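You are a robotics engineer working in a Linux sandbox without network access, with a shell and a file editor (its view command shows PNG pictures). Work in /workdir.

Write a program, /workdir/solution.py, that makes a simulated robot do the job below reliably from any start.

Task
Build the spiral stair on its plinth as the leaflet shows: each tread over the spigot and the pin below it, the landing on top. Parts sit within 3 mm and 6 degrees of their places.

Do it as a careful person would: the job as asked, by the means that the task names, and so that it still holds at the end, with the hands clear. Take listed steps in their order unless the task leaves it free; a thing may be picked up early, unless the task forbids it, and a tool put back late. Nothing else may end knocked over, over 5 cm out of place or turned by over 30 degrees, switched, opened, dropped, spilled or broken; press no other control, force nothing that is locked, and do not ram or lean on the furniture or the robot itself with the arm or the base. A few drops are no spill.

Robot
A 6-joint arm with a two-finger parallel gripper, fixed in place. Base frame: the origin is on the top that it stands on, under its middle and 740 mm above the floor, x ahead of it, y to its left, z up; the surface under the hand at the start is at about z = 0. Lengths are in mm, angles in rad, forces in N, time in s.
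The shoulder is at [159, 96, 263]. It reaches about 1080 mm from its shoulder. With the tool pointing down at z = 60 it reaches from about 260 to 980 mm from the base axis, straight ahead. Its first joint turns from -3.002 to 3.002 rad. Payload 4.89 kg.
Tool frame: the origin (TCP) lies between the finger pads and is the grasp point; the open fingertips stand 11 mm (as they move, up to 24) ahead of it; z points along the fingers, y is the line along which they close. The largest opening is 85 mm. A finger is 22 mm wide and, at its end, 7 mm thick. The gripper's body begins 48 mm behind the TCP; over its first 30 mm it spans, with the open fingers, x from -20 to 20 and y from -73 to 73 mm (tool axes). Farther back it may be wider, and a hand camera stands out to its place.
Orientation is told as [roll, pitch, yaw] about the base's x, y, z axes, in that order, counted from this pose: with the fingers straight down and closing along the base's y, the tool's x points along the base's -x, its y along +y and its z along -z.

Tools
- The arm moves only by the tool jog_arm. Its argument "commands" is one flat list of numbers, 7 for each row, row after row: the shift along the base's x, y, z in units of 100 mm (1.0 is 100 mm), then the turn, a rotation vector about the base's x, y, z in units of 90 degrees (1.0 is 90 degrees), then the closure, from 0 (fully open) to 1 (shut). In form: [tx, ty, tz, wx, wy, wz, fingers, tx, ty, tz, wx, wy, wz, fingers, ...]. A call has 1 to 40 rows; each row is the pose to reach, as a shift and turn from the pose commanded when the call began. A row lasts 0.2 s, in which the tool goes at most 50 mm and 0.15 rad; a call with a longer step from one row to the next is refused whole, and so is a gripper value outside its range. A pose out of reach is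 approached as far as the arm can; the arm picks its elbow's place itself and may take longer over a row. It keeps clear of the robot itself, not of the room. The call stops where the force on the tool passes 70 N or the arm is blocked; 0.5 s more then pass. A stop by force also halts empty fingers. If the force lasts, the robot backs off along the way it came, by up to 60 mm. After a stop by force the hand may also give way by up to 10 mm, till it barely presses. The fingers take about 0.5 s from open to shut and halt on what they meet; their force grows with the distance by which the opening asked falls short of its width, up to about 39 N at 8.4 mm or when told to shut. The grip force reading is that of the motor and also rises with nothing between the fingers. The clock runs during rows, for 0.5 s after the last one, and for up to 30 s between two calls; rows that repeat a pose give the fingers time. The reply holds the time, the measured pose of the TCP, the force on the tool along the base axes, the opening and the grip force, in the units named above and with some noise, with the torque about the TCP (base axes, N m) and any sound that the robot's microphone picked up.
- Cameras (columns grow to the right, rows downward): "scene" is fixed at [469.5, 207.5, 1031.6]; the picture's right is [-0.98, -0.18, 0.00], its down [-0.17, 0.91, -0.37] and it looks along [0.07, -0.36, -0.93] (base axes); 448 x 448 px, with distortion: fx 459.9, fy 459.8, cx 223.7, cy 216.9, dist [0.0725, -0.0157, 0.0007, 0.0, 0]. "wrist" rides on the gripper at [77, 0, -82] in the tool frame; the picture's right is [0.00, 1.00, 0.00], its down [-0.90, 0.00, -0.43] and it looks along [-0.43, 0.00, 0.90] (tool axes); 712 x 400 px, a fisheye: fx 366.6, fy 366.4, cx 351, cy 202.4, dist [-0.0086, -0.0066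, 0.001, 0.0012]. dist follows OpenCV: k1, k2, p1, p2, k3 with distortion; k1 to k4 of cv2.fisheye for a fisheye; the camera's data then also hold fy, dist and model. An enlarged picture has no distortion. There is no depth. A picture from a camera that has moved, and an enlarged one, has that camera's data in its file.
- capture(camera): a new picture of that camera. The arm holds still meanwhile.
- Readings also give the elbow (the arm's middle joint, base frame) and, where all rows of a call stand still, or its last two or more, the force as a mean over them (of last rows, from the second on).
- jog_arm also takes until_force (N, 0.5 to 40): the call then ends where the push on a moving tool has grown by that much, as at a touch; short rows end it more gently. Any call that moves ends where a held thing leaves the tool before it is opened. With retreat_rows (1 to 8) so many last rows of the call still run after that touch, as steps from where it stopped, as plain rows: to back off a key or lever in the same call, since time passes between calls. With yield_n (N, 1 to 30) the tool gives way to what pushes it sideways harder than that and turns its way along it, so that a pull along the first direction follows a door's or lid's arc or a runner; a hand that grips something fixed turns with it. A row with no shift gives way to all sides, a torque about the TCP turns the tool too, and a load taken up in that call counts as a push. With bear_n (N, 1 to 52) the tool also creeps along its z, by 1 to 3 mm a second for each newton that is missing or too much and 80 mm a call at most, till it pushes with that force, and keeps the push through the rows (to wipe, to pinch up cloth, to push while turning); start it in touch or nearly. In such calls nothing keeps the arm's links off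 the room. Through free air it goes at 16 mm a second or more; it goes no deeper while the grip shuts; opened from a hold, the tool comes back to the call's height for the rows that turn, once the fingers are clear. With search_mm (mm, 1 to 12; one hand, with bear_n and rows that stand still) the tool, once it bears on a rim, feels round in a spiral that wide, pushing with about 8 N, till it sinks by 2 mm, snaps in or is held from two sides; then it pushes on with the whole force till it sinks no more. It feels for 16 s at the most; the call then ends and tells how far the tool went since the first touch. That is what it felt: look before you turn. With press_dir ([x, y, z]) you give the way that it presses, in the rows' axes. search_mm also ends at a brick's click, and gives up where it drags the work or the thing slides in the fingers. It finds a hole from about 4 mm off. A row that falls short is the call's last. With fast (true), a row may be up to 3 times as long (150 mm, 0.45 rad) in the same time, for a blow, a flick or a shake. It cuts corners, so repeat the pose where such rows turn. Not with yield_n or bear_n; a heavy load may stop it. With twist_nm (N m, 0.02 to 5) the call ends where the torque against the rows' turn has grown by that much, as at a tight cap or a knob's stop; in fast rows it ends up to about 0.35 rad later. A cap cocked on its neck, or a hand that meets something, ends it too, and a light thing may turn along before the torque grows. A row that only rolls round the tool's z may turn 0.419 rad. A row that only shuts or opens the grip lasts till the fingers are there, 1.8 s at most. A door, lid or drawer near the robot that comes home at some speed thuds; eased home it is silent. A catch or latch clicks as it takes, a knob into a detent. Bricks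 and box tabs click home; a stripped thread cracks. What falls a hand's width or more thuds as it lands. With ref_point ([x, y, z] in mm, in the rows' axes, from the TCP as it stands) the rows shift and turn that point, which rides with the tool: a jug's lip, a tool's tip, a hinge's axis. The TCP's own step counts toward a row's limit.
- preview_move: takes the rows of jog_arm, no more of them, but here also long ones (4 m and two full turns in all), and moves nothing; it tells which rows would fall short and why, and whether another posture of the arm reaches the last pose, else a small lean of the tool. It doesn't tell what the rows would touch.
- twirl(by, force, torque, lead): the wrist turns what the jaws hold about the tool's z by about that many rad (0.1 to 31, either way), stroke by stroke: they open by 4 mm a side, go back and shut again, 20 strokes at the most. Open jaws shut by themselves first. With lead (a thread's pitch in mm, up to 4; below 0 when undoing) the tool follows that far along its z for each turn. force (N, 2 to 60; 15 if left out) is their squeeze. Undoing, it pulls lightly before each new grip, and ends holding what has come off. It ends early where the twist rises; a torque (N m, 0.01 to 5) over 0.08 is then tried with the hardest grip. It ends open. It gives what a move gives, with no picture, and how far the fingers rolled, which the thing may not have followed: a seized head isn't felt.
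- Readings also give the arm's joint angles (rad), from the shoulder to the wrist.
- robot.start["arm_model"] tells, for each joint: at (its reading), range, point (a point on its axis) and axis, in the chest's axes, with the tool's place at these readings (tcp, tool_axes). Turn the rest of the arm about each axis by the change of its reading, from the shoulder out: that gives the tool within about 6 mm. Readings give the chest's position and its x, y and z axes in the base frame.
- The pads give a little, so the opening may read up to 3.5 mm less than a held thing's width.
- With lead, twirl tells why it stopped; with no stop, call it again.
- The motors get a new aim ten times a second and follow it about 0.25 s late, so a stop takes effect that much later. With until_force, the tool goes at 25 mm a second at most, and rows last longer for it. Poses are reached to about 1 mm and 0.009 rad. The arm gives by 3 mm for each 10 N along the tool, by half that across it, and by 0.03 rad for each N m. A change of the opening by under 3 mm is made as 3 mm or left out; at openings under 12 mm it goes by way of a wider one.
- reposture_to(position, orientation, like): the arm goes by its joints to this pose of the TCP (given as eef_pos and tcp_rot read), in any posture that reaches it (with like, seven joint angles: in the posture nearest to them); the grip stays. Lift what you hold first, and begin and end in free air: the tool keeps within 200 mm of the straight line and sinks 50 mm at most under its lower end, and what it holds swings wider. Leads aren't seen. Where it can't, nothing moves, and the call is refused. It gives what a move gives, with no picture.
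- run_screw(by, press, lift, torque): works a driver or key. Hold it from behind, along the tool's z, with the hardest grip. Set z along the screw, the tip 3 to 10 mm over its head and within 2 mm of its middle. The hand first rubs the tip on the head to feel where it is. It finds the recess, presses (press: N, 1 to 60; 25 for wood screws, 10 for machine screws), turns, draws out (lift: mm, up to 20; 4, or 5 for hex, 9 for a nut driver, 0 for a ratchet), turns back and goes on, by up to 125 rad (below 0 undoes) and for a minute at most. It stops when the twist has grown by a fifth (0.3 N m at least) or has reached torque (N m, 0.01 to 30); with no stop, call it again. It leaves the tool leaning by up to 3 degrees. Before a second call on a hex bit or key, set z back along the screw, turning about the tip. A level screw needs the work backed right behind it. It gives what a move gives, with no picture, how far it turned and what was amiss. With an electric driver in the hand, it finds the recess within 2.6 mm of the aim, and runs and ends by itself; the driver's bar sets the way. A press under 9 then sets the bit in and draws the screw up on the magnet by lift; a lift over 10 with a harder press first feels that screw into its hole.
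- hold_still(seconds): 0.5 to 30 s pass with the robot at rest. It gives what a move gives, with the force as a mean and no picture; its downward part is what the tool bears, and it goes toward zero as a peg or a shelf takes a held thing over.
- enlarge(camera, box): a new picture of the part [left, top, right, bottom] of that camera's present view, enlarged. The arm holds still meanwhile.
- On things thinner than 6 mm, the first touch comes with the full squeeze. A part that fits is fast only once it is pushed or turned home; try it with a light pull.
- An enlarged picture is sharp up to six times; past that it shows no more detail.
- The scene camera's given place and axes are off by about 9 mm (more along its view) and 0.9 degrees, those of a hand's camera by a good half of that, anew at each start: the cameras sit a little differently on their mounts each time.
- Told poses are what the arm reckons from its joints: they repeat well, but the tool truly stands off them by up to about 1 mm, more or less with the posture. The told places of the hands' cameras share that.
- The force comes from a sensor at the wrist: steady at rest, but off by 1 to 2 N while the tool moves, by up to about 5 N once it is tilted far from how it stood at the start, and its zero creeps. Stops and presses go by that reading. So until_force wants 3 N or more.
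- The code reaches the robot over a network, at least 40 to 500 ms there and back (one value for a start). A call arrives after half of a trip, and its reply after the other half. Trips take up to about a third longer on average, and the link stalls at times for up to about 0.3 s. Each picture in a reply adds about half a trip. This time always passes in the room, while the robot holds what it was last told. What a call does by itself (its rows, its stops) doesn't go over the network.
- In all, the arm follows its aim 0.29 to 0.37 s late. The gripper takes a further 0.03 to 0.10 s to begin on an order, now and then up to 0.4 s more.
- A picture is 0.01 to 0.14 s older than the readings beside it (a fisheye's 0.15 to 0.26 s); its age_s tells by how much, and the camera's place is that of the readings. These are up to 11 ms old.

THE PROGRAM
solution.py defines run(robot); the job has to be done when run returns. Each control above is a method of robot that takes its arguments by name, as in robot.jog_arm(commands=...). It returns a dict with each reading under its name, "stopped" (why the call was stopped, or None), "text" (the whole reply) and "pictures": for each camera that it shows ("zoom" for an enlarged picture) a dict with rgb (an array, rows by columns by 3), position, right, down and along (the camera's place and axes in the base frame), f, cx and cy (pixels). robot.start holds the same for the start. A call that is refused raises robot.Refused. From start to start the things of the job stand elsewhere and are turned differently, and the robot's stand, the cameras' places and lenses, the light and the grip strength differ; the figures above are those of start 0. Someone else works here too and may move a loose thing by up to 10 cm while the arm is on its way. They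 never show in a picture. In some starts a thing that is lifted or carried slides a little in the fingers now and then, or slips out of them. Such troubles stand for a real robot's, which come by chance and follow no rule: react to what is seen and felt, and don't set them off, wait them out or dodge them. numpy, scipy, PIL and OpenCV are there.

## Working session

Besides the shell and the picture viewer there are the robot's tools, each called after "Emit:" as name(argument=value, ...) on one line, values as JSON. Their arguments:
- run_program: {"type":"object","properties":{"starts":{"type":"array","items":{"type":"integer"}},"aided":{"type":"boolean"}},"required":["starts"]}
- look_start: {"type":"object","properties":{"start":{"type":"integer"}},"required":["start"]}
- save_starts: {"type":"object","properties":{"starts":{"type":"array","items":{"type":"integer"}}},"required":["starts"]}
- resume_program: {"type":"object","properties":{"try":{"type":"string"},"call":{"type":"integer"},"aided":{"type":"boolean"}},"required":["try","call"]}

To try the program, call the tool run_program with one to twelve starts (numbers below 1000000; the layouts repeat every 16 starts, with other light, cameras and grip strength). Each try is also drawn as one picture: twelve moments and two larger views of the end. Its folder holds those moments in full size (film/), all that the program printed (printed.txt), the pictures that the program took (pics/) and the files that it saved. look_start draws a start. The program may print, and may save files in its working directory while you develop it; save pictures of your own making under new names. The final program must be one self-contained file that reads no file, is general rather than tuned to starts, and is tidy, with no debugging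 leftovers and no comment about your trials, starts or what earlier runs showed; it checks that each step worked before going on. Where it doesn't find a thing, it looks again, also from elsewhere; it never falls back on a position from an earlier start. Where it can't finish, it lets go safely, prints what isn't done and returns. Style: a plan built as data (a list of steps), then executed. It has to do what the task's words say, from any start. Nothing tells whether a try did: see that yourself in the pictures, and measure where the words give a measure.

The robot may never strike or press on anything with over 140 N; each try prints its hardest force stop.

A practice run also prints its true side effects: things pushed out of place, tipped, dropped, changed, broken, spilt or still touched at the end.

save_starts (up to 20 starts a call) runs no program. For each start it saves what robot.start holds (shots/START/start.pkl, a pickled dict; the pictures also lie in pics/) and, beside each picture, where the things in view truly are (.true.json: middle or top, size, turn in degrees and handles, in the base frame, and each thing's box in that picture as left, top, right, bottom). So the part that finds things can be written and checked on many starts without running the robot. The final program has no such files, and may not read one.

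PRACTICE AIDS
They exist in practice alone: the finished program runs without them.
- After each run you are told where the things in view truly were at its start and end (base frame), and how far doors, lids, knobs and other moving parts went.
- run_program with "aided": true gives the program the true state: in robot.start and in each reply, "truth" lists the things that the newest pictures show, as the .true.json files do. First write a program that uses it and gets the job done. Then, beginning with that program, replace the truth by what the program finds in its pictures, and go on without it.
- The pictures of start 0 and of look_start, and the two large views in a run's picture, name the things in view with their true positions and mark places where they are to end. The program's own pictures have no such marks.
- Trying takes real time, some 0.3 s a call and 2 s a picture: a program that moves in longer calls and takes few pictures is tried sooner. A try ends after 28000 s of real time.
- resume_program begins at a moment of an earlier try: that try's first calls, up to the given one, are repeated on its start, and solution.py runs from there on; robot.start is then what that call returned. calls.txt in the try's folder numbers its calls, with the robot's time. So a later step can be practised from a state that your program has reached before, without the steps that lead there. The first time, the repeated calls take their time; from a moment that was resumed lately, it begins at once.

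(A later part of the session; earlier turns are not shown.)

```bash
cd /workdir && cat src/p5*.py src/p6*.py src/p7*.py
```

```text
# ---------------------------------------------------------------- grips

APPROACH = 85.0                              # length of the straight way into and out of a grip
MOST_LEAN = np.radians(58.0)                 # of the tool near the bench
MOST_ROCK = np.radians(33.0)                 # a part let go at this tilt still rocks onto its base

# A place at which a part can be held: its pose in the part's axes, its width, how far past it the fingertips may
# go, the tool's possible swivels about its z, its cost, and whether it is firm enough to set the part on the stair.
Handle = namedtuple("Handle", "place width depths swivels cost firm")
ALL_ROUND = (-8, 8, -172, 172, *range(-165, 181, 15))
PITCHES = (0, *(side * pitch for pitch in (8, 16, 24, 32, 40, 50, 60, 75, 90, 105, 120, 135, 150) for side in (-1, 1)))
HUB = Handle(pose(None, UP * 15), 30, (9.0, 5.5), ALL_ROUND, 1.0, True)
HUB_END = Handle(pose(None, UP * 6), 30, (9.0, 5.5, 3.0), ALL_ROUND, 4.0, False)
SPIGOT = Handle(pose(None, UP * 30), 12, (7.0, 4.8, 3.3, 2.0), ALL_ROUND, 4.0, False)
NEWEL = Handle(pose(None, UP * 47), 14, (18.0, 8.0, 4.0), ALL_ROUND, 0.0, True)
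PLATES = [Handle(frame(polar(1.0, angle + np.pi / 2), UP, polar(radius, angle, 20.85)), 6, depths, (0, 180), 2.0, False)
          for angle in np.radians([-1.0, 38.0])
          for radius, depths in ((66.0, (18.0, 8.0, 0.0)), (44.0, (4.0, -4.0, -12.0)))]


class Grip:
    """A way to hold a part by a handle, with the tool swivelled about it and pitched (in degrees)."""

    def __init__(self, shape, handle, swivel, pitch):
        self.shape, self.handle, self.width, self.opening = shape, handle, handle.width, handle.width + 16
        self.rotation = (handle.place[:3, :3] @ about_z(np.radians(swivel + 180)) @ FINGERS_DOWN
                         @ turn([0, np.radians(pitch), 0]))
        askew = abs(swivel - (15 if shape is LANDING else 0)) if handle.swivels is ALL_ROUND else abs(pitch)
        self.cost = handle.cost + min(askew / 60, 0.6 + askew / 300)
        self.firm = handle.firm and askew <= 45 and abs(pitch) <= 32     # and the part is in the camera's view
        self.tool = self.tool_for(handle.depths[1], 0.0)                 # in the part's axes

    def tool_for(self, depth, aside):
        return pose(self.rotation, self.handle.place[:3, 3] - self.rotation @ [aside, 0, fingertip(self.width) - depth])

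    @cached_property
    def variants(self):
        """The grip with the handle at those places on the pads at which the hand meets no more of the part."""
        off_plate = 3.0 * self.rotation[0, 0] if self.handle is HUB else 0.0
        asides = sorted((0.0, -3.0, 3.0, -6.0, 6.0, -8.5, 8.5), key=lambda aside: abs(aside - off_plate))
        found = []
        for rank, depth in enumerate(self.handle.depths):
            for aside in islice((aside for aside in asides if self.fits(self.tool_for(depth, aside))), 2):
                found.append(copy.copy(self))
                found[-1].tool = self.tool_for(depth, aside)
                found[-1].cost += 0.8 * rank + (aside - off_plate) ** 2 / 60
        return sorted(found, key=lambda grip: grip.cost)

    def fits(self, tool):
        ways = [(self.width + 2, 0.0, 1.0)] + [(self.opening, back, 0.6) for back in (0, 10, 20, 35, 50, 65)]
        return not any(clash(self.shape, np.eye(4), hand_shape(opening), backed(tool, back), margin)
                       for opening, back, margin in ways)


@lru_cache(maxsize=None)
def grips(shape):
    handles = (HUB, HUB_END, NEWEL, *PLATES) if shape is LANDING else (HUB, HUB_END, SPIGOT, *PLATES[:2])
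    return [Grip(shape, handle, *angles) for handle in handles for angles in product(handle.swivels, PITCHES)]


def backed(tool, distance):
    return shifted(tool, -distance * tool[:3, 2])


def slant(pointing):
    """A direction's angle from straight down."""
    return np.arccos(np.clip(-pointing[2], -1.0, 1.0))


def as_set_down(stance, pointing):
    """A part's stance, tilted as far as needed for a tool that points so in the part's axes."""
    pointing = stance @ pointing
    return turn(unit(cross(pointing, -UP)) * max(slant(pointing) - MOST_LEAN, 0.0)) @ stance
# ---------------------------------------------------------------- the bench

KIT = [TREAD] * 5 + [LANDING]


class Part:
    def __init__(self, shape, place):
        self.shape, self.place = shape, place
        self.bumps = []                      # widths of the handles on the way to which a finger met something

    def middle(self):
        return apply(self.place, self.shape.middle)

    def wire(self):
        return apply(self.place, self.shape.wire)

    def carried_by(self, place):
        return Part(self.shape, place @ self.place)


class Bench:
    """What is known of the things on the bench, and the ways to move among them."""

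    def __init__(self, robot):
        self.robot, self.arm = robot, Arm(robot)
        self.stand = Part(STAND, np.eye(4))
        self.leaflet = None
        self.stair = None                    # the plinth with what is built on it, as one part
        self.built = []                      # parts on the stair, placed in the plinth's axes
        self.loose = []
        self.held = None                     # placed in the tool's axes
        self.grip = None

    def things(self, but=()):
        return [thing for thing in (self.stair, self.leaflet, self.stand, *self.loose) if thing and thing not in but]

    def clear(self, body, margin, but=(), floor=0.0):
        """Whether a body keeps the margin to the bench, the wall and the things."""
        points = body.wire()
        if points[:, 2].min() < floor + margin:
            return False
        if self.leaflet and apply(inverse(self.leaflet.place), points)[:, 0].max() > WALL_BEHIND_LEAFLET:
            return False
        rooms = {LEAFLET: min(4 * margin, margin + 12.0), STAND: min(margin, 4.0)}
        return not any(clash(thing.shape, thing.place, body.shape, body.place, rooms.get(thing.shape, margin))
                       for thing in self.things(but))

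    def free(self, tool, opening, margin, but=(), floor=0.0):
        """Whether hand, wrist and forearm are clear at a pose of the tool."""
        wrist = self.arm.wrist(tool[:3, 3], tool[:3, 2])
        return (self.clear(Part(hand_shape(round(opening)), tool), margin, but, floor)
                and self.clear(Part(WRIST, wrist), 10.0, [self.stand])
                and self.clear(Part(FOREARM, self.arm.forearm(wrist)), 10.0, [self.stand]))

    def passable(self, tool, margin):
        """Whether the arm is clear at the pose, with what it holds."""
        if self.held:
            return self.clear(self.held.carried_by(tool), margin) and self.free(tool, self.grip.width, margin)
        return self.free(tool, max(self.arm.opening, self.arm.width), margin)

    def aloft(self, tool, height):
        """A pose over the given one, shifted toward the middle of the arm's range as far as needed."""
        position = np.array([*tool[:2, 3], max(tool[2, 3], height)])
        outward = self.arm.outward(position)
        for shift in np.arange(0, 300, 15) * np.sign(550 - norm(outward)):
            raised = self.arm.tool_at(position + shift * unit(outward), tool[:3, 2], self.arm.spin(tool))
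            if self.arm.reaches(raised):
                break
        return raised

    def ways(self, start, goal):
        """Lists of poses to pass through: up, across and down, ever higher; at last first round the base."""
        arm, top = self.arm, max(start[2, 3], goal[2, 3])
        for height in top + np.array([0, 50, 110, 190]):
            first, last = self.aloft(start, height), self.aloft(goal, height)
            outward = arm.outward((first + last)[:3, 3] / 2)
            middle = arm.shoulder * LEVEL + unit(outward) * np.clip(norm(outward), 450, 700) + UP * height
            yield [first, last]
            yield [first, arm.tool_at(middle, -UP, (arm.spin(start) + arm.spin(goal)) / 2), last]
        sense = np.sign(cross(arm.outward(start[:3, 3]), arm.outward(goal[:3, 3]))[2])
        arc = [swung(start, arm.shoulder, sense * angle) for angle in np.arange(0.04, 0.6, 0.04)]
        yield [*arc, self.aloft(arc[-1], top), self.aloft(goal, top)]

    def route(self, goal, then=()):
        """A free way from here to the goal that the robot can follow, along with the poses after it; or None."""
        arm, start = self.arm, self.arm.commanded
        if not (arm.reaches(goal) and self.passable(goal, 2.0)):
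            return None
        for way in self.ways(start, goal):
            corners, path = [start, *way, goal], []
            for here, there in zip(corners, corners[1:]):
                path += arm.swing(here, there, 30.0) + [there]
            between = [tool for tool in path if not alike(tool, start, 25.0, 0.25)]
            margins = [2.0 if alike(tool, start, 65, 0.3) or alike(tool, goal, 65, 0.3) else 10.0 for tool in between]
            if arm.keeps_in_reach([start, *between]) and all(map(self.passable, between, margins)):
                refused = arm.first_refused(path + list(then))
                if refused is None:
                    return path
                if any(alike(refused, tool, 35.0, 0.2) for tool in (goal, *then)):
                    break
        return None

    def go(self, goals):
        """Goes to the first of the poses that can be reached. False if there is none."""
        path = next(filter(None, map(self.route, goals)), None)
        if path:
            self.arm.move(path)
        return path is not None
# ---------------------------------------------------------------- finding and measuring

class Surveyor(Bench):
    """Finds the things on the bench and keeps their poses up to date."""

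    def __init__(self, robot):
        super().__init__(robot)
        self.lens = View(robot.start["pictures"]["wrist"])
        self.mount = inverse(self.arm.tool) @ self.lens.told
        self.correction = np.eye(4)          # of the hand camera's told pose
        self.scene_shift = np.zeros(3)       # and of the scene camera's
        self.last_seen = []                  # spots at which lost parts were
        self.stair_moved = False

    # ---- pictures

    def blocked(self, view, tool, but=()):
        things = [Part(finger_shape(2 * round(self.arm.width / 2)), tool), *self.things([*but, self.leaflet])]
        if self.held and self.held not in but:
            things.append(self.held.carried_by(tool))
        view.blockers = [(thing.shape, thing.place) for thing in things]
        return view

    def tool_in(self, view):
        """The tool's pose when a picture was taken from the hand."""
        return view.told @ inverse(self.mount)

    def foreseen(self, tool, but=()):
        """The hand camera's view from a pose of the tool, without taking a picture."""
        view = copy.copy(self.lens)
        view.camera = tool @ self.mount @ self.correction
        return self.blocked(view, tool, but)

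    def overview(self, picture=None):
        view = View(picture or self.robot.capture(camera="scene")["pictures"]["scene"])
        view.camera = shifted(view.told, self.scene_shift)
        return self.blocked(view, self.arm.tool)

    def snap(self, points=None, room=0.0, but=()):
        """A picture from the hand, enlarged on the points with `room` mm around them."""
        if points is None:
            picture = self.robot.capture(camera="wrist")["pictures"]["wrist"]
        else:
            wide = self.foreseen(self.arm.tool)
            pixels, size = wide.project(points), np.array(wide.rgb.shape[1::-1])
            border = 6 + room * wide.focal / norm(points.mean(0) - wide.camera[:3, 3])
            low = np.clip(pixels.min(0) - border, [40, 0], size - [100, 60])
            high = np.clip(pixels.max(0) + border, low + 60, size - [40, 0])
            picture = self.robot.enlarge(camera="wrist", box=[int(v) for v in (*low, *high)])["pictures"]["zoom"]
        view = View(picture, self.correction)
        return self.blocked(view, self.tool_in(view), but)

    def look_at(self, thing, distance, spin=None, tilt=0.25):
        """Brings the hand to where its camera sees the thing from about that far. False if it cannot."""
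        arm, middle, points = self.arm, thing.middle(), thing.wire()[::len(thing.shape.wire) // 60]
        wanted = arm.spin(arm.commanded) if spin is None else spin
        asides = (-0.6, 0.6) if self.held else (0.0,)
        options = []
        for yaw, more, farther, aside in product(np.radians(range(0, 360, 20)), (0, 0.2, 0.4), (1, 1.3, 1.6), asides):
            rotation = about_z(yaw) @ FINGERS_DOWN
            sight = distance * farther * np.array([-np.sin(tilt + more), aside, np.cos(tilt + more)])
            tool = pose(rotation, middle - rotation @ (self.mount[:3, 3] + sight))
            if arm.reaches(tool) and tool[2, 3] > 140:
                unseen = 1 - self.foreseen(tool, [thing]).shows(points).mean()
                options.append((abs(arm.spin(tool) - wanted) + 3 * more + 3 * farther + 8 * unseen, tool))
        if not self.held:
            arm.opening = FULL_OPENING
        return self.go(tool for _, tool in sorted(options, key=lambda option: option[0]) if self.passable(tool, 15.0))

    def other_side(self):
        """An angle of the last joint that gives the camera a new view."""
        return wrap(self.arm.spin(self.arm.commanded) + 2.2)

    # ---- measuring

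    def measure(self, thing, span):
        """Finds the thing within `span` mm of its known place and notes its pose. False if it is not there."""
        view = self.snap(thing.wire(), span, [thing])
        place, share = locate(view, thing.shape, spun(thing.shape, thing.place, (-0.05, 0.0, 0.05)), span)
        seen = convincing(view, thing.shape, place, share)
        if seen:
            thing.place = place
        return seen

    def measure_held(self):
        """Finds how the part sits in the fingers. False if the picture does not show that."""
        part = self.held
        if self.arm.width < 2.0:
            raise Setback(f"the {part.shape.name} has left the fingers")
        view = self.snap(part.carried_by(self.arm.tool).wire(), 4.0, [part])
        pivot = self.grip.handle.place[:3, 3]
        slides = product((0, -10, -20), (-0.1, 0.0, 0.1), np.arange(-0.6, 0.61, 0.06), np.arange(-0.3, 0.31, 0.06))
        for changes in ([(0, 0, 0, 0)], slides):
            guesses = [self.tool_in(view) @ part.place @ pose(turn(twist), pivot + UP * drop) @ pose(None, -pivot)
                       for drop, *twist in changes]
            place, share = locate(view, part.shape, guesses, 14.0, tries=6)
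            if share >= CERTAIN:
                break
        seen = convincing(view, part.shape, place, share)
        if seen:
            part.place = inverse(self.tool_in(view)) @ place
        return seen

    # ---- the plinth

    def find_plinth(self):
        """Sights the plinth, if need be with the arm out of the way, then measures it from above."""
        arm, scene = self.arm, View(self.robot.start["pictures"]["scene"]).camera
        watched = scene[:3, 3] - scene[:3, 2] * scene[2, 3] / scene[2, 2]
        lookout = arm.tool_at(arm.shoulder * LEVEL + unit(arm.outward(watched)) * 420 + UP * 350, -UP, 0.0)
        for aside in (None, 0.5, -0.5, 0.0):
            self.stair = None
            if aside is not None and not self.go([swung(lookout, arm.shoulder, aside)]):
                continue
            score, place = max(map(plinth_sighting, (self.overview(), self.snap())), key=lambda sighting: sighting[0])
            if score > 1.2 and norm(place[:3, 3] - watched) < 450:
                self.stair = Part(PLINTH, place)
                self.go([self.aloft(arm.tool_at(place[:3, 3], -UP, 0.0), 350.0)])
                if self.look_at(self.stair, 330.0) and self.measure_stair():
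                    return
        self.stair = None
        raise Setback("the plinth is not to be seen")

    def measure_stair(self):
        """Finds the plinth and what is on it, within a hand's width of its known place."""
        stair, spread = self.stair, (10, 10, 10, 0.02, 0.02, 0.1)
        view = self.snap(stair.wire(), 90.0, [stair])
        guesses = [shifted(stair.place, offset) @ pose(about_z(angle)) for angle in np.radians(range(-45, 45, 3))
                   for offset in box_corners((-75, 0, 75), (-75, 0, 75), (0,))]
        place, _ = locate(view, stair.shape, guesses, 45.0, 8, spread)
        quarters = [refine(view, stair.shape, place @ pose(about_z(k * np.pi / 2)), spread, 0.016) for k in range(4)]
        shares = [view.support(stair.shape, quarter)[0] for quarter in quarters]
        if max(shares) >= SURE:
            stair.place, self.stair_moved = levelled(quarters[np.argmax(shares)]), False
        return max(shares) >= SURE

    def calibrate(self):
        """Finds how the cameras truly sit, from views of the plinth, and where the leaflet stands."""
        stair, sights, around = self.stair, [], []
        self.stair_moved = True              # till the views agree
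        for spin, tilt, distance in ((0.0, 0.35, 330.0), (-2.0, 0.15, 270.0), (2.0, 0.5, 270.0)):
            self.look_at(stair, distance, spin, tilt)
            view = self.snap(stair.wire(), 15.0, [stair])
            around.append(self.snap())
            place, share = locate(view, PLINTH, spun(PLINTH, stair.place, (-0.03, 0, 0.03)), 35.0,
                                  spread=(10, 10, 10, 0.02, 0.02, 0.1))
            if share < SURE:
                raise Setback("the plinth is not where it was")
            sights.append((view.told, inverse(view.camera) @ place))
        corners = PLINTH.face + UP * PLINTH_TOP

        def plinth(numbers):
            return pose(about_z(heading(stair.place) + numbers[8]), stair.place[:3, 3] * LEVEL + [*numbers[6:8], 0.0])

        def misses(numbers):
            seen = [apply(told @ nudged(np.eye(4), numbers[:6]) @ place, corners) for told, place in sights]
            return np.r_[np.ravel(seen - apply(plinth(numbers), corners)), numbers[:3] / 10, numbers[3:6] / 0.015]

        fit = least_squares(misses, np.zeros(9), x_scale="jac")
        if abs(fit.fun[:-6]).max() > 2.5:
            raise Setback("the views of the plinth do not agree")
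        self.correction, stair.place, self.stair_moved = nudged(np.eye(4), fit.x[:6]), plinth(fit.x), False
        first_picture = self.robot.start["pictures"]["scene"]
        shift = (stair.place - plinth_sighting(View(first_picture))[1])[:3, 3]
        self.scene_shift = shift if norm(shift) < 70 else np.zeros(3)
        for view in around:
            view.camera = view.told @ self.correction
        self.leaflet = Part(LEAFLET, leaflet_pose([*around, self.overview(first_picture)], stair.place))
        along = self.leaflet.place[:3, 1]
        self.arm.rear = -along * np.sign(self.arm.outward(stair.place[:3, 3]) @ along)

    # ---- the loose parts

    def missing(self):
        """The kinds of part of which fewer are known than the stair needs."""
        known = [part.shape for part in (*self.built, *self.loose, self.held) if part]
        return [shape for shape in (TREAD, LANDING) if known.count(shape) < KIT.count(shape)]

    def is_known(self, place):
        """Whether a part has been noted at about this position."""
        known = [*self.loose, *(part.carried_by(self.stair.place) for part in self.built)]
        return any(difference(place, part.place)[0] < 15.0 for part in known)

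    def lose(self, part):
        """Forgets where a part is, along with its neighbours, which it may have pushed."""
        self.last_seen = [part.middle() * LEVEL + UP * MAP_HEIGHT]
        self.loose = [other for other in self.loose if norm((other.middle() - part.middle()) * LEVEL) > 180]

    def may_lie_at(self, spot):
        """Whether a spot is on the open bench, and not taken by a known part."""
        back, aside, _ = apply(inverse(self.leaflet.place), spot)
        return (norm(spot - self.stair.place[:3, 3]) < 650 and back < (0 if abs(aside) < 210 else WALL_BEHIND_LEAFLET)
                and all(norm((spot - part.middle()) * LEVEL) > 42 for part in self.loose))

    def guesses_at(self, view, spot):
        """Kinds of part with poses to try near the spot, and how far off these may be. The likeliest first."""
        for shape in (LANDING, TREAD):
            yield shape, spun(shape, resting(shape, np.eye(3), spot, BOARD_TOP / 2), np.radians(range(0, 360, 6))), 50.0
        sight = (spot - view.camera[:3, 3]) / (spot[2] - view.camera[2, 3])
        on_stair = norm((spot - self.stair.place[:3, 3]) * LEVEL) < 150
        for height in np.arange(BOARD_TOP, RISE + on_stair * seat(len(self.built))[2, 3], 32.0):
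            for shape in self.missing():
                yield shape, tumbled(view, shape, spot + sight * height, height), 8.0

    def identify(self, spot, lenient):
        """Tries the parts on a picture of the spot. Notes one that surely fits, and returns one that only may."""
        view = self.snap(spot + box_corners((-60, 60), (-60, 60), (-20, 60)), 35.0)
        best, best_share = None, SURE if lenient else SURE + 0.08
        for shape, guesses, span in self.guesses_at(view, spot):
            place, share = locate(view, shape, guesses, span, 8, (8, 8, 8, 0.15, 0.15, 0.15), 140 if lenient else 220)
            if share > best_share and not self.is_known(place):
                best, best_share = place, share
            if best_share >= CERTAIN:
                break
        if best is None:
            return None
        part = Part(recognise(view, best, 2.0)[0], best)
        if best_share < CERTAIN or view.frames(view.project(part.wire())).mean() < 0.9:
            return part
        self.loose.append(part)
        return None

    def confirm(self, part):
        """Looks at a doubtful part from another side, and notes it if it is there."""
        if self.missing() and not self.is_known(part.place) and self.look_at(part, 300.0, self.other_side()):
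            shape, place, share = recognise(self.snap(part.wire(), 30.0), part.place, 15.0)
            if share >= SURE and not self.is_known(place):
                self.loose.append(Part(shape, place))

    def inspect(self, spot, again):
        """Identifies the parts around a spot; when it is looked at again, from another side."""
        likely = Part(TREAD, resting(TREAD, np.eye(3), spot, 0.0))
        if self.missing() and self.look_at(likely, 360.0, self.other_side() if again else None, 0.35):
            near = [patch for patch in patches(self.snap()) if norm(patch - spot) < 220] + [spot]
            doubtful = [self.identify(patch, again) for patch in near if self.missing() and self.may_lie_at(patch)]
            for part in filter(None, doubtful):
                self.confirm(part)

    def find_parts(self):
        """Looks where parts were lost, where the scene camera shows some, then all round, till all are known."""
        centre, row = self.stair.place[:3, 3] * LEVEL + UP * MAP_HEIGHT, heading(self.leaflet.place) + np.pi / 2
        for again, spot in product((False, True), self.last_seen):
            self.inspect(spot, again)
        for again in (False, True):
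            for spot in patches(self.overview())[:12] if self.missing() else []:
                if norm(spot - centre) < 480 and self.may_lie_at(spot):
                    self.inspect(spot, again)
            for spot in (*centre + polar(280.0, row + np.radians([0, 180, 40, 140, 90])), centre):
                self.inspect(spot, again)
        if self.missing():
            raise DeadEnd(f"a {self.missing()[0].name} is not to be found")
        self.last_seen = []
```

```bash
cd /workdir && cat src/p8*.py; cat t7.py; cat t13.py; cat dev.py
```

```text
# ---------------------------------------------------------------- the job

HOVER = 17.0                                 # a part this high over its seat is just clear of the spigot
OVERHEAD = 72.0                              # and this high it is clear of the balusters
MOST_HANDLINGS = 7                           # times that parts are taken in one attempt at a step
MOST_BUMPS = 3                               # after so many, another handle is taken
MOST_DEAD_ENDS = 3
# What is tried with a part, in turn: to seat it (None) or to park it in one of its stances, and with what margin.
STAGES = [*product(([None], [0], [1, 2], [3]), (3.0, 0.7)), ([0, 1, 2, 3], -1.5)]


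class Builder(Surveyor):
    """Takes the parts and sets them on the stair."""

    def __init__(self, robot):
        super().__init__(robot)
        self.tried = []                      # poses of the tool at which parts were to be taken or parked

    def next_seat(self):
        return self.stair.place @ seat(len(self.built))

    def is_next(self, part):
        return len(self.built) < len(KIT) and part.shape is KIT[len(self.built)]

    def staleness(self, tool):
        """How often about this pose was tried before."""
        return sum(np.exp(-norm(np.divide(difference(tool, old), (40.0, 0.4))) ** 2) for old in self.tried)

    # ---- planning

    def over_seat(self, load, height):
        """The tool's pose at which its load is that high over the next seat."""
        return shifted(self.next_seat(), UP * height) @ inverse(load.place)

    def can_seat(self, grip, load, but=()):
        """Whether the hand, holding a part so, can set it on the stair and draw back."""
        path = [self.over_seat(load, height) for height in (0.0, HOVER, 35.0, 55.0, OVERHEAD)]
        path += [backed(path[0], distance) for distance in (25.0, 50.0, APPROACH)]
        return (grip.firm and self.is_next(load) and all(map(self.arm.reaches, path))
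                and all(self.free(tool, grip.opening, 0.5, but) for tool in path))

    def on_handle(self):
        """Whether the fingers stand as far apart as the handle is wide."""
        return abs(self.arm.width - self.grip.width) < 4.5

    def fit_to_seat(self):
        return self.on_handle() and self.can_seat(self.grip, self.held)

    def parking_spots(self, but):
        """Spots in front of the leaflet; first those that are roomy, handy and far from the bench's front edge."""
        grid = box_corners(range(-420, -119, 60), range(-320, 321, 80), (0,))
        spots = apply(self.leaflet.place, grid)
        taken = np.vstack([thing.wire()[::5] for thing in self.things(but)]) * LEVEL
        room = np.minimum(norm(spots[:, None] - taken, axis=2).min(1), 160.0)
        strain = np.maximum(abs(norm(self.arm.outward(spots), axis=1) - 600) - 80, 0.0)
        brink = np.maximum(-grid[:, 0] - 300, 0.0)
        return spots[np.argsort(strain / 3 + brink / 2 - room)[:10]]

    def parkings(self, grip, load, stance, but=()):
        """Poses of the tool at which the load rests in that stance, clear of other things."""
        pointing = load.place[2, :3]
        if slant(stance @ pointing) > MOST_LEAN + MOST_ROCK:
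            return
        for spot in self.parking_spots(but):
            rest = resting(load.shape, as_set_down(stance, pointing), spot, 0.0)
            tools = [place @ inverse(load.place) for place in spun(load.shape, rest, np.radians(range(0, 360, 30)))]
            for tool in sorted(tools, key=lambda tool: abs(self.arm.spin(tool)) + 5 * self.staleness(tool)):
                path = [tool, shifted(tool, UP * OVERHEAD), backed(tool, APPROACH)]
                if (all(map(self.arm.reaches, path)) and self.clear(load.carried_by(tool), 25.0, but, -np.inf)
                        and all(self.free(tool, grip.opening, 1.0, but) for tool in path)):
                    yield tool

    def can_take(self, part, grip, margin):
        """Whether the hand can come to the grip and lift the part away."""
        tool, load = part.place @ grip.tool, Part(part.shape, inverse(grip.tool))
        way_in = [backed(tool, distance) for distance in (0.0, 15.0, 35.0, 60.0, APPROACH)]
        way_out = [shifted(tool, UP * HOVER) for tool in way_in]
        floor = BOARD_TOP if part.bumps else np.clip(part.wire()[:, 2].min(), 0.0, BOARD_TOP)
        return (all(map(self.arm.reaches, way_in + way_out))
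                and all(self.free(tool, grip.opening, margin, [part], floor) for tool in way_in)
                and all(self.clear(load.carried_by(tool), margin - 2.0, [part]) for tool in way_out))

    def pick_plans(self, part, stance, margin):
        """Ways (cost, part, grip) to take the part and park it in that stance or, with none, seat it."""
        options, distance = [], norm(part.middle() - self.stair.middle())
        for grip in grips(part.shape):
            tool = part.place @ grip.tool
            leans = slant(tool[:3, 2]), slant(grip.tool[:3, 2] if stance is None else stance @ grip.tool[:3, 2])
            if leans[0] < MOST_LEAN and leans[1] < MOST_LEAN + MOST_ROCK and (grip.firm or stance is not None):
                effort = sum(leans) * 0.7 + norm(leans) ** 2 + self.staleness(tool) * (0.2 if grip.firm else 1.5)
                options.append((effort, grip))
        for effort, rough in sorted(options, key=lambda option: option[0] + option[1].cost):
            if part.bumps.count(rough.width) >= MOST_BUMPS or not self.arm.reaches(part.place @ rough.tool):
                continue
            grip = next((grip for grip in rough.variants if self.can_take(part, grip, margin)), None)
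            if grip:
                load = Part(part.shape, inverse(grip.tool))
                if (self.can_seat(grip, load, [part]) if stance is None
                        else next(self.parkings(grip, load, stance, [part]), None) is not None):
                    yield effort + grip.cost + distance / 300, part, grip

    def choices(self):
        """Parts and grips to go on with, the best first. A part in the stair's way comes before all others."""
        in_way = [part for part in self.loose if clash(STAIRWELL, self.stair.place, part.shape, part.place, 0.0)]
        parts = in_way or list(filter(self.is_next, self.loose))
        for kinds, margin in STAGES:
            aims = [(part, None if kind is None else stances(part.shape)[kind]) for part, kind in product(parts, kinds)]
            plans = [self.pick_plans(part, stance, margin) for part, stance in aims
                     if stance is None or lean(stance) < lean(part.place) + 0.6]
            yield from (plan[1:] for plan in islice(heapq.merge(*plans, key=lambda plan: plan[0]), 30))

    # ---- handling

    def approach(self):
        """Brings the open hand over the part that is best taken next."""
        for part, grip in self.choices():
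            tool, self.arm.opening = part.place @ grip.tool, grip.opening + 20
            path = self.route(backed(tool, APPROACH), [tool])
            if path:
                self.tried.append(tool)
                self.arm.move(path)
                return part, grip
        self.loose = []
        raise DeadEnd(f"no {KIT[len(self.built)].name} can be gripped where it lies")

    def pick(self):
        arm = self.arm
        part, grip = self.approach()
        name, planned = part.shape.name, part.place
        if not self.measure(part, 15.0):
            self.lose(part)
            raise Setback(f"the {name} is no longer where it was")
        if not alike(planned, part.place, 8.0, 0.1):
            raise Setback(f"the {name} has shifted")
        arm.opening = grip.opening
        arm.move(line(arm.commanded, backed(part.place @ grip.tool, APPROACH), 20.0))
        touched = arm.slide(part.place @ grip.tool, 5.0, until_force=6.0)
        if touched:
            part.bumps.append(grip.width)
        if touched or not self.measure(part, 8.0) or not alike(part.place @ grip.tool, arm.tool, 5.0, 0.15):
            arm.slide(backed(arm.commanded, APPROACH))
            raise Setback(f"the fingers did not get round the {name}")
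        if not alike(part.place @ grip.tool, arm.tool, 1.2, 0.03):
            arm.slide(part.place @ grip.tool, 3.0, until_force=6.0)
        arm.set_opening(0.0)
        self.loose.remove(part)
        self.held, self.grip = Part(part.shape, inverse(grip.tool)), grip
        if not self.on_handle():
            self.release()
            raise Setback(f"the fingers did not close on the {name} as planned")
        taken, lifted = arm.commanded, shifted(arm.commanded, UP * HOVER)
        stopped = arm.follow(line(taken, lifted, 5.0) + line(lifted, backed(lifted, APPROACH), 20.0))
        if (not self.measure_held() and grip.firm) or stopped or not self.on_handle():
            arm.slide(taken, 3.0, until_force=4.0)
            self.lose(self.release())
            raise Setback(f"the {name} slid as it was lifted")

    def release(self):
        """Opens the fingers, draws back, and returns the part as it was left."""
        part = self.held.carried_by(self.arm.tool)
        self.arm.set_opening(self.grip.opening)
        self.held = None
        self.loose.append(part)
        self.arm.slide(backed(self.arm.commanded, APPROACH), 15.0)
        return part

    def lower(self):
        """Lowers the held part till it stands on what is under it."""
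        height = self.held.carried_by(self.arm.commanded).wire()[:, 2].min()
        self.arm.slide(shifted(self.arm.commanded, -UP * (height + 1.0)), 3.0, until_force=4.0)

    def park(self):
        """Sets the held part down on the bench, upright if it can be, and looks how it came to rest."""
        goals = (tool for stance in stances(self.held.shape) for tool in self.parkings(self.grip, self.held, stance))
        if not self.go(shifted(tool, UP * OVERHEAD) for tool in goals):
            raise Setback(f"there is no place to set the {self.held.shape.name} down")
        self.lower()
        self.tried.append(self.arm.tool)
        part = self.release()
        down = -part.place[2, :3]
        stance = min(stances(part.shape), key=lambda stance: slant(stance @ down))
        part.place = part.place @ pose(turn(unit(cross(-stance[2], down)) * slant(stance @ down)))
        if not (self.look_at(part, 280.0) and self.measure(part, 25.0)):
            self.lose(part)

    def measure_seat(self):
        """Looks past the held part at the top of the stair."""
        stair, over = self.stair, self.over_seat(self.held, OVERHEAD + 8)
        top = self.built[-1] if self.built else Part(PLINTH, np.eye(4))
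        points = apply(stair.place @ seat(len(self.built) - 1), TREAD.wire[abs(TREAD.wire[:, 2] - 28) < 9])
        sideways = unit(over[:3, 1] * LEVEL)
        options = [shifted(over, aside * sideways + back * cross(UP, sideways))
                   for aside, back in product((-90, -65, -40, 65, 90, 115), (-30, 0, 30))]
        options.sort(key=lambda tool: difference(tool, over)[0] / 400
                     - self.foreseen(tool, [stair]).shows(points).mean())
        if not self.go(options):
            return False
        seen = self.measure_held()
        view = self.snap(points, 12.0 if self.built else 45.0, [stair])
        place, share = locate(view, top.shape, [stair.place @ top.place], 8.0, spread=(3, 3, 1, 0.004, 0.004, 0.05))
        if not convincing(view, top.shape, place, share):
            self.stair_moved = True
            raise Setback("the stair is no longer where it was")
        stair.place = levelled(place) @ inverse(top.place)
        return seen

    def set_on_stair(self):
        """Lowers the held part over the spigot and the pin, and lets go once it is on them."""
        arm, load = self.arm, self.held
        over = self.over_seat(load, OVERHEAD)
        arm.move(line(arm.commanded, over, 25.0))
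        try:
            arm.move(line(over, self.over_seat(load, HOVER), 5.0), until_force=6.0)
            if not self.measure_held():
                raise Setback(f"it is not to be seen how the {load.shape.name} sits in the fingers")
            arm.move(line(arm.commanded, self.over_seat(load, HOVER), 5.0))
            miss = (self.next_seat() - load.carried_by(arm.tool).place)[:3, 3] * LEVEL
            ends = [shifted(self.over_seat(load, height), 0.7 * miss) for height in (HOVER, -3.5)]
            arm.follow(ends[:1] + line(*ends, 1.5), until_force=12.0)
            gap = load.carried_by(arm.tool).place[2, 3] - self.next_seat()[2, 3]
            if not -2.5 < gap < SPIGOT_HEIGHT - 2.0 or arm.width < 2.0:
                raise Setback(f"the {load.shape.name} did not go over the spigot")
        except Setback:
            arm.slide(shifted(arm.commanded, UP * (over[2, 3] - arm.commanded[2, 3])), 8.0)
            raise
        part = self.release()
        arm.set_opening(FULL_OPENING)
        if not (self.measure(part, 8.0) or self.look_at(part, 260.0, self.other_side()) and self.measure(part, 15.0)):
            self.lose(part)
        if not self.count_in():
            raise Setback(f"the {part.shape.name} does not sit in its place")

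    def count_in(self):
        """Counts a part that was seen on the next seat as built."""
        for part in filter(self.is_next, self.loose):
            if alike(part.place, self.next_seat(), 3.0, 0.04) and abs((part.place - self.next_seat())[2, 3]) < 2.0:
                place = seat(len(self.built))
                self.loose.remove(part)
                self.built.append(Part(part.shape, place))
                self.stair.shape = Shape("stair").join(self.stair.shape, np.eye(4)).join(part.shape, place)
                return True
        return False

    # ---- steps

    def add_part(self, level):
        """Brings the stair up to its part number `level`. A part may have to be set down and taken anew."""
        for _ in range(MOST_HANDLINGS):
            if not self.held:
                self.find_parts()
                self.count_in()
                if len(self.built) > level:
                    return
                self.pick()
            elif not self.measure_held():
                self.park()
                continue
            if self.fit_to_seat() and self.measure_seat() and self.fit_to_seat():
                self.set_on_stair()
            else:
                self.park()
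        raise Setback("setting the part down and taking it anew did not help")

    def check_stair(self):
        """With the hand well clear, sees that every part is in its place on the plinth."""
        stair = self.stair
        if not (self.look_at(stair, 340.0, self.other_side()) and self.measure_stair()):
            raise Setback("the stair is not to be seen as it should be")
        view = self.snap(stair.wire(), 5.0, [stair])
        whole = refine(view, stair.shape, stair.place, (5, 5, 5, 0.02, 0.02, 0.02))
        parts, others = [part.carried_by(whole) for part in self.built], view.blockers
        for number, part in enumerate(parts, 1):
            view.blockers = others + [(other.shape, other.place) for other in parts if other is not part]
            place, share = locate(view, part.shape, [part.place], 4.0, spread=(2, 2, 1, 0.01, 0.01, 0.05))
            if share < SURE - 0.1 or not alike(place, part.place, 3.0, np.radians(6.0)):
                raise Setback(f"part {number} is not seen within 3 mm and 6 degrees of its place")

    def take_stock(self):
        """After a setback: notes a lost part, brings the hand into the clear, and finds a moved stair."""
        arm = self.arm
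        arm.settle()
        if self.held and arm.width < 2.0:
            self.lose(self.held.carried_by(arm.tool))
            self.held = None
        if not (self.passable(arm.commanded, 5.0) and self.free(arm.commanded, FULL_OPENING, 5.0)):
            arm.slide(backed(shifted(arm.commanded, UP * 25), 35.0), 5.0, until_force=10.0)
        if self.stair_moved and not (self.look_at(self.stair, 400.0) and self.measure_stair()):
            if not (self.look_at(self.stair, 400.0, self.other_side()) and self.measure_stair()):
                raise Setback("the stair is not to be found")

    def let_go(self):
        """Leaves the hand empty and clear."""
        with suppress(Setback, self.robot.Refused):
            self.take_stock()
        with suppress(Setback, self.robot.Refused):
            if self.held:
                self.park()
        with suppress(self.robot.Refused):
            if self.held:
                self.lower()
                self.release()

    def carry_out(self, step):
        """Attempts a step till it has worked. False if it never did."""
        dead_ends = 0
        for attempt in range(step.attempts):
            try:
                if attempt:
                    self.take_stock()
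                step.action(self, *step.arguments)
                return True
            except (Setback, self.robot.Refused) as setback:
                print(f"{step.name}: {setback}")
                dead_ends += isinstance(setback, DeadEnd)
                if dead_ends == MOST_DEAD_ENDS:
                    break
        return False


Step = namedtuple("Step", "name action arguments attempts")
PLAN = [Step("find the plinth", Builder.find_plinth, (), 3),
        Step("calibrate the cameras", Builder.calibrate, (), 4),
        Step("find the treads and the landing", Builder.find_parts, (), 3),
        *[Step(f"fit tread {level + 1}", Builder.add_part, (level,), 20) for level in range(5)],
        Step("fit the landing", Builder.add_part, (5,), 20),
        Step("check the stair", Builder.check_stair, (), 3)]


def run(robot):
    builder = Builder(robot)
    for number, step in enumerate(PLAN):
        if not builder.carry_out(step):
            builder.let_go()
            print("Not done:", "; ".join(step.name for step in PLAN[number:]))
            return
    print("The stair is built.")
from dev import *
class R:
    Refused=RuntimeError
    def __init__(s,n): s.start=start_of(n)
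    def preview_move(s,**k): return dict(text="")
def builder(n,level):
    b=Builder(R(n)); T=truths(n)
    b.stair=Part(stair_shape(level),true_pose([t for t in T if t['name']=='stair plinth'][0]))
    b.leaflet=Part(LEAFLET,true_pose([t for t in T if t['name']=='leaflet'][0]))
    b.built=[Part(KIT[k],seat(k)) for k in range(level)]
    along=b.leaflet.place[:3,1]; b.arm.rear=-along*np.sign(b.arm.outward(b.stair.place[:3,3])@along)
    return b
if __name__=='__main__':
    v,d=load_fit('runs/019_start29/fit056.pkl'); b=builder(29,3); p=Part(TREAD,d['place']); b.loose=[p]
    for bumps in ([],[12],[12]*3):
        p.bumps=bumps; t=time.time(); print('bumps',bumps)
        for part,g in islice(b.choices(),6):
            tool=part.place@g.tool
            print('  w',g.width,round(g.cost,1),P(g.tool),'slant',np.degrees(slant(tool[:3,2])).round(),'low',apply(tool,finger_shape(g.opening).wire)[:,2].min().round(1))
        print(time.time()-t)
from t7 import *
def why(arm,tool):
    wrist=arm.wrist(tool[:3,3],tool[:3,2]); side,forearm=wrist[:3,1],arm.forearm(wrist)
    ahead,back,end=cross(side,UP),forearm[:3,0],forearm[:3,3]-arm.shoulder
    elbow=forearm[:3,3]+arm.fore_length*back
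    links=np.array([np.linspace(arm.shoulder,elbow,5)+arm.upper_offset*side,np.linspace(elbow,forearm[:3,3],5)])
    return f"reach {arm.reaches(tool)} span {norm(end):.0f} post {norm((links-POST)*LEVEL,axis=2).min(1).round()} j1 {np.arctan2(ahead[1],ahead[0]):.2f} spin {arm.spin(tool):.2f}"
if __name__=='__main__':
    b=Builder(R(32003)); arm=b.arm; print(b.robot.start['eef_pos'],b.robot.start['joint angles'],arm.shoulder,why(arm,arm.tool),b.passable(arm.tool,2))
    goal=b.aloft(arm.tool_at(np.array([305.,-542,0]),-UP,0.0),350.0)
    for t in arm.swing(arm.tool,goal,30): print(t[:3,3].round(),why(arm,t),b.passable(t,2),b.passable(t,10))
    for a in np.arange(.04,.6,.08): t=swung(arm.tool,arm.shoulder,a); print(round(a,2),t[:3,3].round(),why(arm,t),b.passable(t,2))
    for n in STARTS:
        b=Builder(R(n))
        if not b.arm.reaches(b.arm.tool) or n%16 in(3,4,6,8,11): print(n,b.robot.start['eef_pos'],why(b.arm,b.arm.tool))
import glob,pickle,json,sys,time
from PIL import Image
for f in sorted(glob.glob('/workdir/src/p*.py')): exec(compile(open(f).read(),f,'exec'))
np.set_printoptions(precision=2,suppress=True,linewidth=160)
def overlay(view,items,gain=1.0):
    im=(255*(view.rgb/255.)**gain).astype(np.uint8).copy()
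    for shape,place in items:
        _,px,_=view.visible_edges(shape,place); q=view.match(shape,place,1.0)[3]
        for (u,v),k in zip(px,q): cv2.circle(im,(int(round(u*16)),int(round(v*16))),14,(0,255,255) if k>.15 else (255,0,255),-1,cv2.LINE_AA,4)
    return im
def montage(ims,path,cols=2,width=1500):
    h=max(i.shape[0] for i in ims);w=max(i.shape[1] for i in ims)
    M=Image.new('RGB',(w*cols,h*((len(ims)+cols-1)//cols)))
    for k,i in enumerate(ims): M.paste(Image.fromarray(i),(k%cols*w,k//cols*h))
    if M.width>width: M=M.resize((width,M.height*width//M.width),Image.LANCZOS)
    M.save(path)
def true_pose(t):
    off={'stair tread':[35.5,0,0],'stair landing':[35.5,17.8,0],'stair plinth':[0,0,0],'leaflet':[96.5,0,0]}[t['name']]
    R=about_z(np.radians(t['yaw']+{'stair plinth':-90,'leaflet':90}.get(t['name'],0)))
    return pose(R,np.array([*t['centre'][:2],t['foot_top_z'][0]])-R@off)
def load_view(path):
    d=json.load(open(path.replace('.png','.json'))); d['rgb']=np.array(Image.open(path).convert('RGB')); return View(d)
def truths(s):
    out={}
    for k in [k for k in [*range(32),41,42,43,59] if k%16==s%16]:
        for c in('scene','wrist'):
            t=json.load(open(f'/workdir/shots/{k}/pics/000_{c}.true.json')); t=t if isinstance(t,list) else t['things']
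            for x in t:
                if not any(y['name']==x['name'] and norm(np.subtract(y['centre'],x['centre']))<10 for y in out.values()): out[len(out)]=x
    if not any(x['name']=='leaflet' for x in out.values()): out[-1]=dict(name='leaflet',centre=[510.0,-500.0,133.0],yaw=180.0,foot_top_z=[0,265])
    return list(out.values())
STARTS=[*range(32),41,42,43,59]
def start_of(s): return pickle.load(open(f'/workdir/shots/{s}/start.pkl','rb'))
def stair_shape(n):
    s=PLINTH
    for k in range(n): s=Shape('stair').join(s,np.eye(4)).join(KIT[k],seat(k))
    return s
def load_fit(path):
    d=pickle.load(open(path,'rb')); v=View.__new__(View); v.__dict__.update(d['view']); v.rgb=cv2.imdecode(d['jpg'],1); v._gradients={}
    names={'tread':TREAD,'landing':LANDING,'plinth':PLINTH,'leaflet':LEAFLET,"robot's stand":STAND}
    get=lambda n: finger_shape(2*round(d['width']/2)) if n=='fingers' else stair_shape(d['level']) if n=='stair' else names[n]
    v.blockers=[(get(n),p) for n,p in d['blockers']]; d['S']=get(d['shape'])
    return v,d
def P(T): return f"[{T[0,3]:.1f} {T[1,3]:.1f} {T[2,3]:.1f}] yaw {np.degrees(heading(T)):.1f} lean {np.degrees(lean(T)):.1f}"
```

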